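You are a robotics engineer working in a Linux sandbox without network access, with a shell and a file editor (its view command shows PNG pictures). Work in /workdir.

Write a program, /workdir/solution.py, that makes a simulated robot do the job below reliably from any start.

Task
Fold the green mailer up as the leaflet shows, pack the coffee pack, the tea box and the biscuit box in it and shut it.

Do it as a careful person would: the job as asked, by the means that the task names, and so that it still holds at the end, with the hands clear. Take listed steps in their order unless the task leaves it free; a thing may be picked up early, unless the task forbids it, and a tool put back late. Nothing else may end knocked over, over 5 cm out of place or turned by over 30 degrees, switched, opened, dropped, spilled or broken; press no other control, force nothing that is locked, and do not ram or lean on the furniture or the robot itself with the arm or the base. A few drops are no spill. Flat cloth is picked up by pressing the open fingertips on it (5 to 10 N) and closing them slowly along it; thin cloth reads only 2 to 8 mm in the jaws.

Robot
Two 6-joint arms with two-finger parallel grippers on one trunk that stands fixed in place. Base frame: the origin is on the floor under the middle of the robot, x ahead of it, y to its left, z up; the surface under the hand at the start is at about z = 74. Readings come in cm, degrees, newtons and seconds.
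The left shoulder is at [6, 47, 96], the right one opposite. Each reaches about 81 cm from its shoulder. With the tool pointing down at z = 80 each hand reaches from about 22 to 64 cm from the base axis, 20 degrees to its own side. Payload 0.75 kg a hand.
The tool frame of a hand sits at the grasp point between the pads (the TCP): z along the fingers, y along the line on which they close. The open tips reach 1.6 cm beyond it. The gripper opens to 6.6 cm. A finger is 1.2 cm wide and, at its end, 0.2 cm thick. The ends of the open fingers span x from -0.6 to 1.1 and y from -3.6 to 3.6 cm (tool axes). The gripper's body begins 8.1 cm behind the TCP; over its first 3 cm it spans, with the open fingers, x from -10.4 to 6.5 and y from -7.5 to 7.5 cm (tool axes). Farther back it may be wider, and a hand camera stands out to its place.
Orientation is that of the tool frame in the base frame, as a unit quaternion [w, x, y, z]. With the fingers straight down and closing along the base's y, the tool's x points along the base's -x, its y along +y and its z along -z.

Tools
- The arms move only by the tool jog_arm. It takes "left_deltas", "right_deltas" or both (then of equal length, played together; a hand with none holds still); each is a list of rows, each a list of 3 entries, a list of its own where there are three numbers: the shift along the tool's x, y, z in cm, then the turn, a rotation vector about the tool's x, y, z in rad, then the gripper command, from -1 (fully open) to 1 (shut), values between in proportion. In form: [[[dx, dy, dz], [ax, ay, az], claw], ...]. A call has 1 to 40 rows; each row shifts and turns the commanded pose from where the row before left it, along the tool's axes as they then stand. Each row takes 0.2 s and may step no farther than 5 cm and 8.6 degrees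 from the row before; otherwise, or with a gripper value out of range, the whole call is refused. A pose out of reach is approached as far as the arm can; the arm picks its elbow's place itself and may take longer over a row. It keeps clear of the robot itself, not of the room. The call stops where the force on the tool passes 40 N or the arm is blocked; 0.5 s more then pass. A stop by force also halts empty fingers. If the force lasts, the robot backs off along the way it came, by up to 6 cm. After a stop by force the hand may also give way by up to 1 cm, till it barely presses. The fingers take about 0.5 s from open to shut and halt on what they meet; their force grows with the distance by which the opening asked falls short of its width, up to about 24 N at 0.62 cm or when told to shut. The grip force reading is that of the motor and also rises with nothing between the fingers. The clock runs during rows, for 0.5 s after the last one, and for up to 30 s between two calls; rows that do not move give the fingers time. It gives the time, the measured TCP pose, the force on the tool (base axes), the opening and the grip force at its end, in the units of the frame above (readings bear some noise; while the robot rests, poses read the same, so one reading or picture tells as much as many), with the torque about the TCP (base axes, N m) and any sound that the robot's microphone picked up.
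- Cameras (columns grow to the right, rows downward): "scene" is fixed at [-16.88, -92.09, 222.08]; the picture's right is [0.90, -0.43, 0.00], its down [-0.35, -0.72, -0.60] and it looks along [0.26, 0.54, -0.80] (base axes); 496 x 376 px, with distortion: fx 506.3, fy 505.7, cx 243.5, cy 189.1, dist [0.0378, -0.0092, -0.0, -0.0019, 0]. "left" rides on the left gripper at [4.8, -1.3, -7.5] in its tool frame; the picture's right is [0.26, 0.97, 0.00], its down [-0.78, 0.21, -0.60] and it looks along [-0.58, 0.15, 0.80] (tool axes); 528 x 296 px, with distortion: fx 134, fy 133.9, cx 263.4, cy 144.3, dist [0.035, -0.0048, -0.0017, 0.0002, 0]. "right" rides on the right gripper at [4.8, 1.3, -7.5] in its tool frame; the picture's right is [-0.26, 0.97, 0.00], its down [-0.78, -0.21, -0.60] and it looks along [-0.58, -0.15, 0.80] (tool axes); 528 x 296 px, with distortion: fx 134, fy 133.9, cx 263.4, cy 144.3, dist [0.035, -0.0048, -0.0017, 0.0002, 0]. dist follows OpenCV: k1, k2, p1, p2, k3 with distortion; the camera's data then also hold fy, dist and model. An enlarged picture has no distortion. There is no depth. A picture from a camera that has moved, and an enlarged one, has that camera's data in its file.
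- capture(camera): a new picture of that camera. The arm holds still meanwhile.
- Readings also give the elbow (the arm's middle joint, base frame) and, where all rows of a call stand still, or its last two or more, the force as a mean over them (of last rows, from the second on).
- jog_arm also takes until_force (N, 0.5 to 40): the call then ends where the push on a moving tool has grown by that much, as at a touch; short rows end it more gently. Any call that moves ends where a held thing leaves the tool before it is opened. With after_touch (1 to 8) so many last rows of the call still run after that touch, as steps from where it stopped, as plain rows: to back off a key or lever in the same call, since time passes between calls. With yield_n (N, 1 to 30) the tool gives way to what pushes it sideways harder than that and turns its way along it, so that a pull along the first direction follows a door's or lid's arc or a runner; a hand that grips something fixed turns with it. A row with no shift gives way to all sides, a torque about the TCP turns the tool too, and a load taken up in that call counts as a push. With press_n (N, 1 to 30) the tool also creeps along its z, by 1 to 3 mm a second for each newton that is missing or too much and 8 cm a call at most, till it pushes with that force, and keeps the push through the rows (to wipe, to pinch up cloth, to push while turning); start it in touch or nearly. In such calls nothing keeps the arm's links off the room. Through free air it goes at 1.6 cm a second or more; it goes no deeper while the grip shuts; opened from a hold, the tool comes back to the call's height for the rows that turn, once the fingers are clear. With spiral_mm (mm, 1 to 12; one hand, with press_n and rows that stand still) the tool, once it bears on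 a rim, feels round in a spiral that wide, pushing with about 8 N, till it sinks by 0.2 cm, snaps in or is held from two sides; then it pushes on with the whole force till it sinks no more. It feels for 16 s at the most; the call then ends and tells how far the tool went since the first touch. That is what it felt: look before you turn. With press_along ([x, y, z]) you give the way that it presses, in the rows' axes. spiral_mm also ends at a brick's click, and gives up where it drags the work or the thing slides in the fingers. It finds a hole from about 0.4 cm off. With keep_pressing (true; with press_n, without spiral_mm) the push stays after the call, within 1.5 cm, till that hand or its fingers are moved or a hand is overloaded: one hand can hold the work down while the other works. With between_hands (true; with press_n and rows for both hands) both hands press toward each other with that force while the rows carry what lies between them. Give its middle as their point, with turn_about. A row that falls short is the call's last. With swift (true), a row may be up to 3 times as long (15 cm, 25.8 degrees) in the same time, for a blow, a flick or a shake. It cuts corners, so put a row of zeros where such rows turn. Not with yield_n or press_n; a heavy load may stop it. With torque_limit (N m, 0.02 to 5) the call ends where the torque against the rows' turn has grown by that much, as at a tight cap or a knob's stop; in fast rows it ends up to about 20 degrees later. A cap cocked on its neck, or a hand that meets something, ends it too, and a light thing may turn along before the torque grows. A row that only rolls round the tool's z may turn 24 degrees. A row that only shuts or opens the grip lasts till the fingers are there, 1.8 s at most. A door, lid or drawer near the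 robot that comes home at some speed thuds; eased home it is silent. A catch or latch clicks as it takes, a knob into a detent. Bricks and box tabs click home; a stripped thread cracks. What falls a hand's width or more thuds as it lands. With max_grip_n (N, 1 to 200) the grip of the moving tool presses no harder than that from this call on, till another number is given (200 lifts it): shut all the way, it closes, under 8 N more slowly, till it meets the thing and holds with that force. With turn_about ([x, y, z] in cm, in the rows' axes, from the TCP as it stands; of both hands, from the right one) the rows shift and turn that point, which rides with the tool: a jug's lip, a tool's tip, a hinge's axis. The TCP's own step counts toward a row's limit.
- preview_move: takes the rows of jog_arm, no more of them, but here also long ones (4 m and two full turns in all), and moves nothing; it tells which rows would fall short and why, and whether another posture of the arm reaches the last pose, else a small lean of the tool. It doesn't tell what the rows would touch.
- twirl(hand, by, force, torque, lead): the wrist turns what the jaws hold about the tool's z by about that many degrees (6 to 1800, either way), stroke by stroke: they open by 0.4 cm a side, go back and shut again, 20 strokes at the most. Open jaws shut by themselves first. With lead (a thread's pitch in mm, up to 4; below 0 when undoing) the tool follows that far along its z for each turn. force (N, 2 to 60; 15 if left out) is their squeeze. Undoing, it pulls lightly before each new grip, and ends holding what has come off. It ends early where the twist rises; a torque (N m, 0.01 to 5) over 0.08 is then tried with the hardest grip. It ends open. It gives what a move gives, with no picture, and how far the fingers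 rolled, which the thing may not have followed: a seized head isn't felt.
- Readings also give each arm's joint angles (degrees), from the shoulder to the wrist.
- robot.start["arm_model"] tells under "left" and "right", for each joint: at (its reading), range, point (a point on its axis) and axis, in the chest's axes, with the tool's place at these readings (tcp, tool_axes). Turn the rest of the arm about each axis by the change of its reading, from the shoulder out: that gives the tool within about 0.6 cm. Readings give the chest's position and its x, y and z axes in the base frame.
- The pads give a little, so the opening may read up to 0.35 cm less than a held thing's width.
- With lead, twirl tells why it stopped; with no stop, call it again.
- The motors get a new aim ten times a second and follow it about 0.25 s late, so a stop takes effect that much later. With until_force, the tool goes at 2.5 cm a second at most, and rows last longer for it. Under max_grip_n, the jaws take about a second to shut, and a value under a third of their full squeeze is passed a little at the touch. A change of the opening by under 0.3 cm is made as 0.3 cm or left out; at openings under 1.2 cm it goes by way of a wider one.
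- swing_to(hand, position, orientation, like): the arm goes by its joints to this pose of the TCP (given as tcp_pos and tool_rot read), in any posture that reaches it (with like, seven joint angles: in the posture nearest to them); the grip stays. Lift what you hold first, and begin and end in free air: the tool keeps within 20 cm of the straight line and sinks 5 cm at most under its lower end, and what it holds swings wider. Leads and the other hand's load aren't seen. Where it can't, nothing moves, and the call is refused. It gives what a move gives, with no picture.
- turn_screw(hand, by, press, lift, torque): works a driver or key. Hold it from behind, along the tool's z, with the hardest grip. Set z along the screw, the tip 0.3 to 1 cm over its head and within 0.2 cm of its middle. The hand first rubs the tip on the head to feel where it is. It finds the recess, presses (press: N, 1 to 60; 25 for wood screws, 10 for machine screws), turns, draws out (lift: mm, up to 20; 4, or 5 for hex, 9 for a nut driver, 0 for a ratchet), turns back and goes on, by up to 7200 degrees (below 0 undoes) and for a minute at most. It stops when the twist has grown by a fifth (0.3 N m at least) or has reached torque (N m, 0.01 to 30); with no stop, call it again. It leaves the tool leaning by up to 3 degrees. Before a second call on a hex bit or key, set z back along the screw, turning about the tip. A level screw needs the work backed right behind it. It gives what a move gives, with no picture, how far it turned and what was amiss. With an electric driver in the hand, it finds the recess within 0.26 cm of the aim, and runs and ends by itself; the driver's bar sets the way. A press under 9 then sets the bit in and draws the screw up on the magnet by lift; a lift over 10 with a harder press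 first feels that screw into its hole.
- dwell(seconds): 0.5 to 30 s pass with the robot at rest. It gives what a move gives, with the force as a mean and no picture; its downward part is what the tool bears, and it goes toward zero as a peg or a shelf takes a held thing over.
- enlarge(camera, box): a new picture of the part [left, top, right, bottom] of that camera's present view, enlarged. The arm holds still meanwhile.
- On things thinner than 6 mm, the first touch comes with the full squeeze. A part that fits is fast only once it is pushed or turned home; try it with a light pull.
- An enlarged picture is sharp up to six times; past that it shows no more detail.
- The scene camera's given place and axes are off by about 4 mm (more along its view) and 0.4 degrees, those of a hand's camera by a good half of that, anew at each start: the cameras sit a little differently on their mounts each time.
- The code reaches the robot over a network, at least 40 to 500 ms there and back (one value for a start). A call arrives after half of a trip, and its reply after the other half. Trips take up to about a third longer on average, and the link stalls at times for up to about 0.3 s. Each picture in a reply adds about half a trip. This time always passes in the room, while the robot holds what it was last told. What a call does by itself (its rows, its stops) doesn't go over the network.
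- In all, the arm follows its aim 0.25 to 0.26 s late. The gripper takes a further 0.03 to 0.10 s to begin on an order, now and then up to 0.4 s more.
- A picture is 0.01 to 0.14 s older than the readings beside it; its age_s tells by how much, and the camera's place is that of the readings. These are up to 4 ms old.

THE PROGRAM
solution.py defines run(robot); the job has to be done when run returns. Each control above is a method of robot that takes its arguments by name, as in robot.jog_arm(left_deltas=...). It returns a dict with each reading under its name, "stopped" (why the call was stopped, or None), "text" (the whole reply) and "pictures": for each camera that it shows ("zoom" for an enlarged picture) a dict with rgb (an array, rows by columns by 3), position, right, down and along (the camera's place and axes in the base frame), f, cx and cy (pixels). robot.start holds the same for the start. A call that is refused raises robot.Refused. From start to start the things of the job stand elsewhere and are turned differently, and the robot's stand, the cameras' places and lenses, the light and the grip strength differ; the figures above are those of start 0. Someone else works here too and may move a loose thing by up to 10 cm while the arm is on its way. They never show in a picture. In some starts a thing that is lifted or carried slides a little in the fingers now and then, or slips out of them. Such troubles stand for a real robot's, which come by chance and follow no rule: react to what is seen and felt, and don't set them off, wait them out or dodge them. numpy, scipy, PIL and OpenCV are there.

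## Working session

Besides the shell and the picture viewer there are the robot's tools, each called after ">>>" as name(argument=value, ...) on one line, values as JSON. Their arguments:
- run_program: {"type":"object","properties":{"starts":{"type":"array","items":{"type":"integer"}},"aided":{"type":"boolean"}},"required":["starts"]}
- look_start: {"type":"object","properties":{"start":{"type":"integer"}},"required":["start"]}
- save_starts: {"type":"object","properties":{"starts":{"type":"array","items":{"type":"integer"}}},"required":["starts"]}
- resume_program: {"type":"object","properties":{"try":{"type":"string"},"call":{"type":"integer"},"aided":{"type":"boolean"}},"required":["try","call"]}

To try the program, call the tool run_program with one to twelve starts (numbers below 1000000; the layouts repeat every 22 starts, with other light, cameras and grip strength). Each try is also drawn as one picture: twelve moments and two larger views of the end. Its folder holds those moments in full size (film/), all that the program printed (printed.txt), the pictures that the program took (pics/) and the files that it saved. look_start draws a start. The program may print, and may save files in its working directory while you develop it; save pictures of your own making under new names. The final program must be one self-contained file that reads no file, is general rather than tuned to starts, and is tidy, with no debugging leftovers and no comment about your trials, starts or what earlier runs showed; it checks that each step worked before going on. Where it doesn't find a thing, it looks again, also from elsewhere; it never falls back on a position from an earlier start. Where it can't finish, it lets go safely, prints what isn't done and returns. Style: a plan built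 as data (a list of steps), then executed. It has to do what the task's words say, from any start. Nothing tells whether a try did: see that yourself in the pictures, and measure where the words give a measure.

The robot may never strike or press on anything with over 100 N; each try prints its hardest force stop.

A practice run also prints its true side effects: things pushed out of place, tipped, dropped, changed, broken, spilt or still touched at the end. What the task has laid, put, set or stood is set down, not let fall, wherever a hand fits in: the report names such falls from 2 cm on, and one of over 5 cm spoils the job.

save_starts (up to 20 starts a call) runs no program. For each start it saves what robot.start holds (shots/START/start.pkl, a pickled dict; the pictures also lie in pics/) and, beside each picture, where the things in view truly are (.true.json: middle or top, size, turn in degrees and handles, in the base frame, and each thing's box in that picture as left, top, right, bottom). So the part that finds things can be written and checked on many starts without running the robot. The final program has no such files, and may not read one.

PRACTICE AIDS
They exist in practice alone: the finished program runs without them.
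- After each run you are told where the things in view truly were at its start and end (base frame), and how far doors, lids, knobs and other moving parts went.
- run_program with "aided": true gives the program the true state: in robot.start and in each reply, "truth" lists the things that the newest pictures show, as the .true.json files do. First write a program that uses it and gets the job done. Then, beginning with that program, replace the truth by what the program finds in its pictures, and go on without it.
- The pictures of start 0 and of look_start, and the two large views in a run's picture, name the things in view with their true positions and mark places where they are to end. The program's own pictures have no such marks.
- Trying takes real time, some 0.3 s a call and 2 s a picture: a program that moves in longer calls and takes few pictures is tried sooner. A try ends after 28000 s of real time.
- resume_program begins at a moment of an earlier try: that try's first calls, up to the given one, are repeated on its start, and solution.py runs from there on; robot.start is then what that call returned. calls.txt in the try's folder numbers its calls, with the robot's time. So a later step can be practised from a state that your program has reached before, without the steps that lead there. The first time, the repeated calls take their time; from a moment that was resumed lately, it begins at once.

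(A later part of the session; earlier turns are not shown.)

>>> run_program(starts=[2,3,4,6,7,8], aided=true)

```text
start 2: the program ran to its end; ended at 677 s after 293 calls; force stops 0; side effects: none; picture: runs/077_start2/film.png
truly, at the start (base frame, cm): green mailer middle [29.8, 2.7, 74.1], turned -118.0 degrees; coffee pack middle [23.4, 33.0, 75.6], turned 137.0 degrees; green mailer inside top [30.2, 2.6, 74.3], turned -118.0 degrees; tea box middle [48.6, 33.1, 75.5], turned -95.0 degrees; biscuit box middle [48.1, -32.5, 75.3], turned 161.0 degrees; green mailer left inner wall middle [39.4, 20.8, 74.1], turned to 0.0 degrees (shut 90.0, open 0.0); green mailer left wall top middle [37.8, 17.8, 74.1], turned to 0.0 degrees (shut 90.0, open 0.0); green mailer left outer wall middle [36.2, 14.7, 74.1], turned to 0.0 degrees (shut 90.0, open 0.0); green mailer left front ear middle [27.7, 18.3, 74.1], turned to -0.0 degrees (shut 90.0, open 0.0); green mailer left back ear middle [43.9, 9.7, 74.1], turned to 0.0 degrees (shut 90.0, open 0.0); green mailer right outer wall middle [23.5, -9.2, 74.1], turned to 0.0 degrees (shut 90.0, open 0.0); green mailer right back ear middle [32.0, -12.8, 74.1], turned to 0.0 degrees (shut 90.0, open 0.0); green mailer right wall top middle [21.9, -12.3, 74.1], turned to 0.0 degrees (shut 90.0, open 0.0); green mailer back wall middle [38.1, -1.6, 74.1], turned to -0.0 degrees (shut 90.0, open 0.0); green mailer right inner wall middle [20.3, -15.3, 74.1], turned to 0.0 degrees (shut 90.0, open 0.0); green mailer right front ear middle [15.8, -4.2, 74.1], turned to -0.0 degrees (shut 90.0, open 0.0)
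truly, at the end (base frame, cm): green mailer middle [19.2, 8.1, 74.1], turned -65.0 degrees; coffee pack middle [30.3, 39.1, 75.6], turned 89.0 degrees; green mailer inside top [19.5, 8.3, 74.3], turned -65.0 degrees; tea box middle [48.0, 39.0, 75.5], turned -91.0 degrees; biscuit box middle [48.7, -39.1, 75.3], turned 92.0 degrees; green mailer left lid wing middle [22.8, 22.5, 86.1], turned to -3.4 degrees (shut 90.0, open 0.0); green mailer left back ear middle [20.1, 22.6, 77.1], turned to -1.3 degrees (shut 90.0, open 0.0); green mailer left outer wall middle [13.5, 20.4, 74.2], turned to 0.2 degrees (shut 90.0, open 0.0); green mailer lid middle [27.5, 12.0, 86.1], turned to 0.0 degrees (shut 90.0, open 0.0); green mailer tuck flap middle [29.5, 12.9, 94.6], turned to -0.0 degrees (shut 90.0, open 0.0); green mailer back wall middle [25.5, 11.1, 77.2], turned to 75.7 degrees (shut 90.0, open 0.0); green mailer right lid wing middle [32.5, 1.6, 86.1], turned to -3.3 degrees (shut 90.0, open 0.0); green mailer right inner wall middle [27.8, -10.4, 74.2], turned to 0.1 degrees (shut 90.0, open 0.0); green mailer right back ear middle [30.9, -0.5, 77.1], turned to -1.1 degrees (shut 90.0, open 0.0); green mailer right front ear middle [16.4, -7.2, 75.0], turned to 1.0 degrees (shut 90.0, open 0.0); green mailer right wall top middle [26.3, -7.3, 74.2], turned to 0.1 degrees (shut 90.0, open 0.0)
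truly, parts that move: green mailer left inner wall turns from 90 (shut) to 0 (open) degrees: 0 at the start, 0 to 0.7 on the way, 0.3 at the end; green mailer left wall top turns from 90 (shut) to 0 (open) degrees: 0 at the start, -0.6 to 0.2 on the way, -0.3 at the end; green mailer left outer wall turns from 90 (shut) to 0 (open) degrees: 0 at the start, 0 to 3.5 on the way, 0.2 at the end; green mailer left front ear turns from 90 (shut) to 0 (open) degrees: -0 at the start, -0 to 1 on the way, 0.9 at the end; green mailer left back ear turns from 90 (shut) to 0 (open) degrees: 0 at the start, -2.3 to 0.3 on the way, -1.3 at the end; green mailer right outer wall turns from 90 (shut) to 0 (open) degrees: 0 at the start, 0 to 2 on the way, 0.1 at the end; green mailer right back ear turns from 90 (shut) to 0 (open) degrees: 0 at the start, -1.3 to 0.1 on the way, -1.1 at the end; green mailer right wall top turns from 90 (shut) to 0 (open) degrees: 0 at the start, 0 to 0.1 on the way, 0.1 at the end

start 3: the program ran to its end; ended at 1059 s after 442 calls; force stops 0; side effects: none; picture: runs/077_start3/film.png
truly, at the start (base frame, cm): green mailer middle [23.7, 0.2, 74.1], turned -85.0 degrees; coffee pack middle [29.1, 36.5, 75.6], turned -63.0 degrees; green mailer inside top [24.1, 0.2, 74.3], turned -85.0 degrees; tea box middle [52.2, 27.9, 75.5], turned -49.0 degrees; biscuit box middle [42.7, -30.3, 75.3], turned 104.0 degrees; green mailer right lid wing middle [43.1, -9.9, 74.1], turned to 0.0 degrees (shut 90.0, open 0.0); green mailer right back ear middle [33.8, -11.8, 74.1], turned to 0.0 degrees (shut 90.0, open 0.0); green mailer lid middle [42.1, 1.6, 74.1], turned to -0.0 degrees (shut 90.0, open 0.0); green mailer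 right outer wall middle [24.8, -13.3, 74.1], turned to 0.0 degrees (shut 90.0, open 0.0); green mailer right wall top middle [25.0, -16.8, 74.1], turned to 0.0 degrees (shut 90.0, open 0.0); green mailer back wall middle [33.0, 0.9, 74.1], turned to -0.0 degrees (shut 90.0, open 0.0); green mailer right inner wall middle [25.3, -20.2, 74.1], turned to 0.0 degrees (shut 90.0, open 0.0); green mailer tuck flap middle [50.8, 2.3, 74.1], turned to -0.0 degrees (shut 90.0, open 0.0); green mailer left back ear middle [31.8, 13.6, 74.1], turned to 0.0 degrees (shut 90.0, open 0.0); green mailer left wall top middle [22.3, 17.1, 74.1], turned to 0.0 degrees (shut 90.0, open 0.0); green mailer left outer wall middle [22.6, 13.6, 74.1], turned to 0.0 degrees (shut 90.0, open 0.0)
truly, at the end (base frame, cm): green mailer middle [19.4, 14.4, 74.2], turned -83.0 degrees; coffee pack middle [30.4, 38.7, 75.6], turned -93.0 degrees; green mailer inside top [19.8, 14.5, 74.3], turned -83.0 degrees; tea box middle [52.4, 38.3, 75.5], turned -90.0 degrees; biscuit box middle [41.7, -39.4, 75.3], turned 89.0 degrees; green mailer left lid wing middle [34.5, 27.9, 80.8], turned to 0.9 degrees (shut 90.0, open 0.0); green mailer left back ear middle [26.6, 28.1, 75.7], turned to -1.1 degrees (shut 90.0, open 0.0); green mailer left inner wall middle [17.0, 34.7, 74.3], turned to -0.0 degrees (shut 90.0, open 0.0); green mailer left wall top middle [17.4, 31.3, 74.2], turned to -0.1 degrees (shut 90.0, open 0.0); green mailer left outer wall middle [17.8, 27.8, 74.2], turned to 0.7 degrees (shut 90.0, open 0.0); green mailer tuck flap middle [43.2, 17.3, 85.4], turned to -0.8 degrees (shut 90.0, open 0.0); green mailer lid middle [35.8, 16.4, 80.7], turned to 0.7 degrees (shut 90.0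, open 0.0); green mailer back wall middle [28.2, 15.5, 75.8], turned to 31.9 degrees (shut 90.0, open 0.0)
truly, parts that move: green mailer right lid wing turns from 90 (shut) to 0 (open) degrees: 0 at the start, 0 to 51.4 on the way, 23.9 at the end; green mailer right back ear turns from 90 (shut) to 0 (open) degrees: 0 at the start, -0.1 to 0 on the way, -0.1 at the end; green mailer lid turns from 90 (shut) to 0 (open) degrees: -0 at the start, -1.2 to 7.4 on the way, 0.7 at the end; green mailer right outer wall turns from 90 (shut) to 0 (open) degrees: 0 at the start, -0.1 to 0.1 on the way, -0 at the end; green mailer right wall top turns from 90 (shut) to 0 (open) degrees: 0 at the start, 0 to 0.1 on the way, 0 at the end; green mailer back wall turns from 90 (shut) to 0 (open) degrees: -0 at the start, -0.5 to 80.3 on the way, 31.9 at the end; green mailer right inner wall turns from 90 (shut) to 0 (open) degrees: 0 at the start, 0 to 0.1 on the way, 0 at the end; green mailer tuck flap turns from 90 (shut) to 0 (open) degrees: -0 at the start, -0.9 to 0.2 on the way, -0.8 at the end

start 4: the program ran to its end; ended at 872 s after 349 calls; force stops 0; side effects: welcome front is still touched; picture: runs/077_start4/film.png
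truly, at the start (base frame, cm): green mailer middle [29.8, 0.0, 74.1], turned -85.0 degrees; coffee pack middle [29.4, 33.6, 75.6], turned -122.0 degrees; green mailer inside top [30.2, 0.0, 74.3], turned -85.0 degrees; tea box middle [55.0, 29.3, 75.5], turned -99.0 degrees; biscuit box middle [21.9, -35.0, 75.3], turned 107.0 degrees; green mailer left inner wall middle [28.1, 20.3, 74.1], turned to 0.0 degrees (shut 90.0, open 0.0); green mailer left back ear middle [37.9, 13.4, 74.1], turned to 0.0 degrees (shut 90.0, open 0.0); green mailer left wall top middle [28.4, 16.9, 74.1], turned to 0.0 degrees (shut 90.0, open 0.0); green mailer left outer wall middle [28.7, 13.4, 74.1], turned to 0.0 degrees (shut 90.0, open 0.0); green mailer left lid wing middle [47.3, 13.0, 74.1], turned to 0.0 degrees (shut 90.0, open 0.0); green mailer left front ear middle [19.6, 11.9, 74.1], turned to -0.0 degrees (shut 90.0, open 0.0); green mailer back wall middle [39.1, 0.7, 74.1], turned to -0.0 degrees (shut 90.0, open 0.0); green mailer right inner wall middle [31.5, -20.4, 74.1], turned to 0.0 degrees (shut 90.0, open 0.0); green mailer lid middle [48.2, 1.5, 74.1], turned to -0.0 degrees (shut 90.0, open 0.0); green mailer right wall top middle [31.2, -17.0, 74.1], turned to 0.0 degrees (shut 90.0, open 0.0); long wide pane middle [44.5, -78.5, 74.5], turned 0.0 degrees
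truly, at the end (base frame, cm): green mailer middle [18.9, 2.9, 77.8], turned -90.0 degrees; coffee pack middle [31.2, 38.7, 75.6], turned -91.0 degrees; green mailer inside top [19.1, 2.9, 78.2], turned -90.0 degrees; tea box middle [52.3, 39.0, 75.5], turned -88.0 degrees; biscuit box middle [30.8, -38.8, 75.3], turned 91.0 degrees; green mailer left lid wing middle [19.2, 14.4, 93.2], turned to 0.2 degrees (shut 90.0, open 0.0); green mailer left back ear middle [22.5, 15.6, 84.5], turned to -0.8 degrees (shut 90.0, open 0.0); green mailer left inner wall middle [19.0, 23.3, 77.8], turned to 0.1 degrees (shut 90.0, open 0.0); green mailer right lid wing middle [19.1, -8.7, 93.2], turned to 2.7 degrees (shut 90.0, open 0.0); green mailer left wall top middle [18.9, 19.9, 77.8], turned to -0.4 degrees (shut 90.0, open 0.0); green mailer right inner wall middle [18.9, -17.5, 77.8], turned to 0.0 degrees (shut 90.0, open 0.0); green mailer right back ear middle [22.4, -9.8, 84.4], turned to -0.7 degrees (shut 90.0, open 0.0); green mailer left outer wall middle [18.9, 16.4, 77.8], turned to 0.0 degrees (shut 90.0, open 0.0); green mailer tuck flap middle [16.7, 2.9, 101.5], turned to -0.3 degrees (shut 90.0, open 0.0); green mailer right wall top middle [18.9, -14.1, 77.8], turned to -0.0 degrees (shut 90.0, open 0.0); green mailer lid middle [19.2, 2.9, 93.1], turned to -8.0 degrees (shut 90.0, open 0.0)
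truly, parts that move: green mailer left inner wall turns from 90 (shut) to 0 (open) degrees: 0 at the start, 0 to 0.7 on the way, 0.1 at the end; green mailer left back ear turns from 90 (shut) to 0 (open) degrees: 0 at the start, -3 to 0.2 on the way, -0.8 at the end; green mailer left wall top turns from 90 (shut) to 0 (open) degrees: 0 at the start, -0.7 to 0.2 on the way, -0.4 at the end; green mailer left outer wall turns from 90 (shut) to 0 (open) degrees: 0 at the start, 0 to 3.9 on the way, 0 at the end; green mailer left lid wing turns from 90 (shut) to 0 (open) degrees: 0 at the start, 0 to 0.8 on the way, 0.2 at the end; green mailer left front ear turns from 90 (shut) to 0 (open) degrees: -0 at the start, -0 to 1.1 on the way, 1 at the end; green mailer back wall turns from 90 (shut) to 0 (open) degrees: -0 at the start, -0.6 to 135.1 on the way, 85.7 at the end; green mailer right inner wall turns from 90 (shut) to 0 (open) degrees: 0 at the start, 0 to 0 on the way, 0 at the end

start 6: the program ran to its end; ended at 1078 s after 437 calls; force stops 0; side effects: none; picture: runs/077_start6/film.png
truly, at the start (base frame, cm): green mailer middle [32.0, 2.1, 74.1], turned -85.0 degrees; coffee pack middle [24.9, 37.5, 75.6], turned 31.0 degrees; green mailer inside top [32.4, 2.2, 74.3], turned -85.0 degrees; tea box middle [43.1, 31.2, 75.5], turned -96.0 degrees; biscuit box middle [25.5, -30.2, 75.3], turned 51.0 degrees; green mailer right outer wall middle [33.2, -11.3, 74.1], turned to 0.0 degrees (shut 90.0, open 0.0); green mailer right wall top middle [33.5, -14.8, 74.1], turned to 0.0 degrees (shut 90.0, open 0.0); green mailer right back ear middle [42.3, -9.7, 74.1], turned to 0.0 degrees (shut 90.0, open 0.0); green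 mailer right inner wall middle [33.8, -18.2, 74.1], turned to 0.0 degrees (shut 90.0, open 0.0); green mailer right front ear middle [24.0, -11.4, 74.1], turned to -0.0 degrees (shut 90.0, open 0.0); green mailer back wall middle [41.3, 3.0, 74.1], turned to -0.0 degrees (shut 90.0, open 0.0); green mailer front wall middle [22.8, 1.3, 74.1], turned to 0.0 degrees (shut 90.0, open 0.0); green mailer right lid wing middle [51.5, -7.7, 74.1], turned to 0.0 degrees (shut 90.0, open 0.0); green mailer left inner wall middle [30.1, 22.5, 74.1], turned to 0.0 degrees (shut 90.0, open 0.0); green mailer left wall top middle [30.5, 19.0, 74.1], turned to 0.0 degrees (shut 90.0, open 0.0); green mailer lid middle [50.4, 3.8, 74.1], turned to -0.0 degrees (shut 90.0, open 0.0)
truly, at the end (base frame, cm): green mailer middle [19.9, 13.6, 74.2], turned -84.0 degrees; coffee pack middle [30.5, 48.0, 75.6], turned 89.0 degrees; green mailer inside top [20.3, 13.7, 74.3], turned -84.0 degrees; tea box middle [42.0, 38.8, 75.5], turned -91.0 degrees; biscuit box middle [30.2, -39.0, 75.3], turned 89.0 degrees; green mailer left lid wing middle [35.9, 26.9, 79.5], turned to 0.6 degrees (shut 90.0, open 0.0); green mailer left inner wall middle [17.7, 33.9, 74.2], turned to 1.0 degrees (shut 90.0, open 0.0); green mailer left back ear middle [27.3, 27.2, 75.5], turned to 0.4 degrees (shut 90.0, open 0.0); green mailer left wall top middle [18.1, 30.5, 74.2], turned to -1.1 degrees (shut 90.0, open 0.0); green mailer left outer wall middle [18.5, 27.1, 74.2], turned to 0.1 degrees (shut 90.0, open 0.0); green mailer lid middle [37.1, 15.5, 79.4], turned to -1.3 degrees (shut 90.0, open 0.0); green mailer tuck flap middle [45.0, 16.3, 83.1], turned to 0.1 degrees (shut 90.0, open 0.0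); green mailer back wall middle [28.8, 14.6, 75.5], turned to 25.9 degrees (shut 90.0, open 0.0)
truly, parts that move: green mailer right outer wall turns from 90 (shut) to 0 (open) degrees: 0 at the start, -0.1 to 1.6 on the way, 0 at the end; green mailer right wall top turns from 90 (shut) to 0 (open) degrees: 0 at the start, 0 to 0.5 on the way, 0.2 at the end; green mailer right back ear turns from 90 (shut) to 0 (open) degrees: 0 at the start, 0 to 0.2 on the way, 0.1 at the end; green mailer right inner wall turns from 90 (shut) to 0 (open) degrees: 0 at the start, 0 to 0.3 on the way, 0.2 at the end; green mailer right front ear turns from 90 (shut) to 0 (open) degrees: -0 at the start, -0 to 1.3 on the way, 0.5 at the end; green mailer back wall turns from 90 (shut) to 0 (open) degrees: -0 at the start, -0.4 to 77.6 on the way, 25.9 at the end; green mailer front wall turns from 90 (shut) to 0 (open) degrees: 0 at the start, 0 to 36.4 on the way, 16.5 at the end; green mailer right lid wing turns from 90 (shut) to 0 (open) degrees: 0 at the start, 0 to 48.8 on the way, 25.3 at the end

start 7: the program ran to its end; ended at 1180 s after 412 calls; force stops 0; side effects: none; picture: runs/077_start7/film.png
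truly, at the start (base frame, cm): green mailer middle [28.0, 6.8, 74.1], turned -102.0 degrees; coffee pack middle [33.1, 40.1, 75.6], turned 173.0 degrees; green mailer inside top [28.4, 6.7, 74.3], turned -102.0 degrees; tea box middle [46.6, 24.3, 75.5], turned -134.0 degrees; biscuit box middle [42.5, -36.4, 75.3], turned -155.0 degrees; green mailer left inner wall middle [32.1, 26.8, 74.1], turned to 0.0 degrees (shut 90.0, open 0.0); green mailer left wall top middle [31.4, 23.4, 74.1], turned to 0.0 degrees (shut 90.0, open 0.0); green mailer right back ear middle [34.5, -7.5, 74.1], turned to 0.0 degrees (shut 90.0, open 0.0); green mailer left outer wall middle [30.7, 20.0, 74.1], turned to 0.0 degrees (shut 90.0, open 0.0); green mailer right outer wall middle [25.3, -6.4, 74.1], turned to 0.0 degrees (shut 90.0, open 0.0); green mailer right wall top middle [24.6, -9.8, 74.1], turned to 0.0 degrees (shut 90.0, open 0.0); green mailer right lid wing middle [43.9, -8.2, 74.1], turned to 0.0 degrees (shut 90.0, open 0.0); green mailer right inner wall middle [23.9, -13.2, 74.1], turned to 0.0 degrees (shut 90.0, open 0.0); green mailer left back ear middle [39.6, 17.4, 74.1], turned to 0.0 degrees (shut 90.0, open 0.0); green mailer back wall middle [37.2, 4.9, 74.1], turned to -0.0 degrees (shut 90.0, open 0.0); green mailer left front ear middle [21.6, 21.1, 74.1], turned to -0.0 degrees (shut 90.0, open 0.0)
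truly, at the end (base frame, cm): green mailer middle [18.3, 15.5, 74.2], turned -80.0 degrees; coffee pack middle [33.1, 40.1, 75.6], turned 173.0 degrees; green mailer inside top [18.7, 15.6, 74.3], turned -80.0 degrees; biscuit box middle [41.9, -39.4, 75.3], turned 89.0 degrees; green mailer left lid wing middle [33.2, 29.7, 80.1], turned to 1.1 degrees (shut 90.0, open 0.0); green mailer left back ear middle [24.9, 29.5, 75.6], turned to -0.6 degrees (shut 90.0, open 0.0); green mailer left inner wall middle [14.9, 35.7, 74.2], turned to 0.0 degrees (shut 90.0, open 0.0); green mailer left wall top middle [15.5, 32.3, 74.2], turned to -0.0 degrees (shut 90.0, open 0.0); green mailer tuck flap middle [42.7, 19.6, 84.1], turned to -0.9 degrees (shut 90.0, open 0.0); green mailer left outer wall middle [16.1, 28.8, 74.2], turned to 0.0 degrees (shut 90.0, open 0.0); green mailer lid middle [35.0, 18.3, 80.0], turned to -0.5 degrees (shut 90.0, open 0.0); green mailer back wall middle [27.1, 17.0, 75.7], turned to 28.7 degrees (shut 90.0, open 0.0)
truly, parts that move: green mailer left inner wall turns from 90 (shut) to 0 (open) degrees: 0 at the start, 0 to 0.1 on the way, 0 at the end; green mailer left wall top turns from 90 (shut) to 0 (open) degrees: 0 at the start, -0.1 to 0 on the way, -0 at the end; green mailer right back ear turns from 90 (shut) to 0 (open) degrees: 0 at the start, 0 to 0 on the way, -0 at the end; green mailer left outer wall turns from 90 (shut) to 0 (open) degrees: 0 at the start, 0 to 1.3 on the way, 0 at the end; green mailer right outer wall turns from 90 (shut) to 0 (open) degrees: 0 at the start, -0.1 to 0 on the way, -0 at the end; green mailer right wall top turns from 90 (shut) to 0 (open) degrees: 0 at the start, 0 to 0.1 on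 the way, 0 at the end; green mailer right lid wing turns from 90 (shut) to 0 (open) degrees: 0 at the start, 0 to 53.5 on the way, 25.3 at the end; green mailer right inner wall turns from 90 (shut) to 0 (open) degrees: 0 at the start, 0 to 0.1 on the way, 0.1 at the end

start 8: the program ran to its end; ended at 403 s after 228 calls; force stops 0; side effects: none; picture: runs/077_start8/film.png
truly, at the start (base frame, cm): green mailer middle [30.4, 6.4, 74.1], turned -71.0 degrees; coffee pack middle [23.3, 40.5, 75.6], turned 10.0 degrees; green mailer inside top [30.8, 6.6, 74.3], turned -71.0 degrees; tea box middle [40.0, 36.5, 75.5], turned -162.0 degrees; biscuit box middle [50.7, -34.4, 75.3], turned 173.0 degrees; green mailer left back ear middle [34.9, 21.5, 74.1], turned to 0.0 degrees (shut 90.0, open 0.0); green mailer left lid wing middle [44.2, 23.4, 74.1], turned to 0.0 degrees (shut 90.0, open 0.0); green mailer left wall top middle [24.8, 22.5, 74.1], turned to 0.0 degrees (shut 90.0, open 0.0); green mailer left inner wall middle [23.7, 25.7, 74.1], turned to 0.0 degrees (shut 90.0, open 0.0); green mailer left outer wall middle [26.0, 19.2, 74.1], turned to 0.0 degrees (shut 90.0, open 0.0); green mailer back wall middle [39.2, 9.5, 74.1], turned to -0.0 degrees (shut 90.0, open 0.0); green mailer lid middle [47.9, 12.5, 74.1], turned to -0.0 degrees (shut 90.0, open 0.0); green mailer right front ear middle [26.0, -8.6, 74.1], turned to -0.0 degrees (shut 90.0, open 0.0); green mailer right outer wall middle [34.9, -6.3, 74.1], turned to 0.0 degrees (shut 90.0, open 0.0); green mailer left front ear middle [17.6, 15.5, 74.1], turned to -0.0 degrees (shut 90.0, open 0.0); green mailer right wall top middle [36.0, -9.6, 74.1], turned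 to 0.0 degrees (shut 90.0, open 0.0)
truly, at the end (base frame, cm): green mailer middle [30.4, 6.4, 74.1], turned -71.0 degrees; coffee pack middle [23.3, 40.5, 75.6], turned 10.0 degrees; green mailer inside top [30.8, 6.6, 74.3], turned -71.0 degrees; tea box middle [41.0, 38.8, 75.5], turned -90.0 degrees; biscuit box middle [49.9, -39.5, 75.3], turned 90.0 degrees; green mailer left inner wall middle [23.7, 25.7, 74.1], turned to 0.0 degrees (shut 90.0, open 0.0); green mailer left wall top middle [24.8, 22.5, 74.1], turned to 0.0 degrees (shut 90.0, open 0.0); green mailer left back ear middle [34.9, 21.5, 74.1], turned to 0.0 degrees (shut 90.0, open 0.0); green mailer left outer wall middle [26.0, 19.2, 74.1], turned to 0.0 degrees (shut 90.0, open 0.0); green mailer left lid wing middle [44.2, 23.4, 74.1], turned to 0.0 degrees (shut 90.0, open 0.0)
truly, parts that move: green mailer left back ear turns from 90 (shut) to 0 (open) degrees: 0 at the start, 0 to 0 on the way, 0 at the end; green mailer left lid wing turns from 90 (shut) to 0 (open) degrees: 0 at the start, 0 to 0 on the way, 0 at the end; green mailer left wall top turns from 90 (shut) to 0 (open) degrees: 0 at the start, 0 to 0 on the way, 0 at the end; green mailer left inner wall turns from 90 (shut) to 0 (open) degrees: 0 at the start, 0 to 0 on the way, 0 at the end; green mailer left outer wall turns from 90 (shut) to 0 (open) degrees: 0 at the start, 0 to 0 on the way, 0 at the end; green mailer back wall turns from 90 (shut) to 0 (open) degrees: -0 at the start, -0 to -0 on the way, -0 at the end; green mailer lid turns from 90 (shut) to 0 (open) degrees: -0 at the start, -0 to -0 on the way, -0 at the end; green mailer right front ear turns from 90 (shut) to 0 (open) degrees: -0 at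 the start, -0 to -0 on the way, -0 at the end
```

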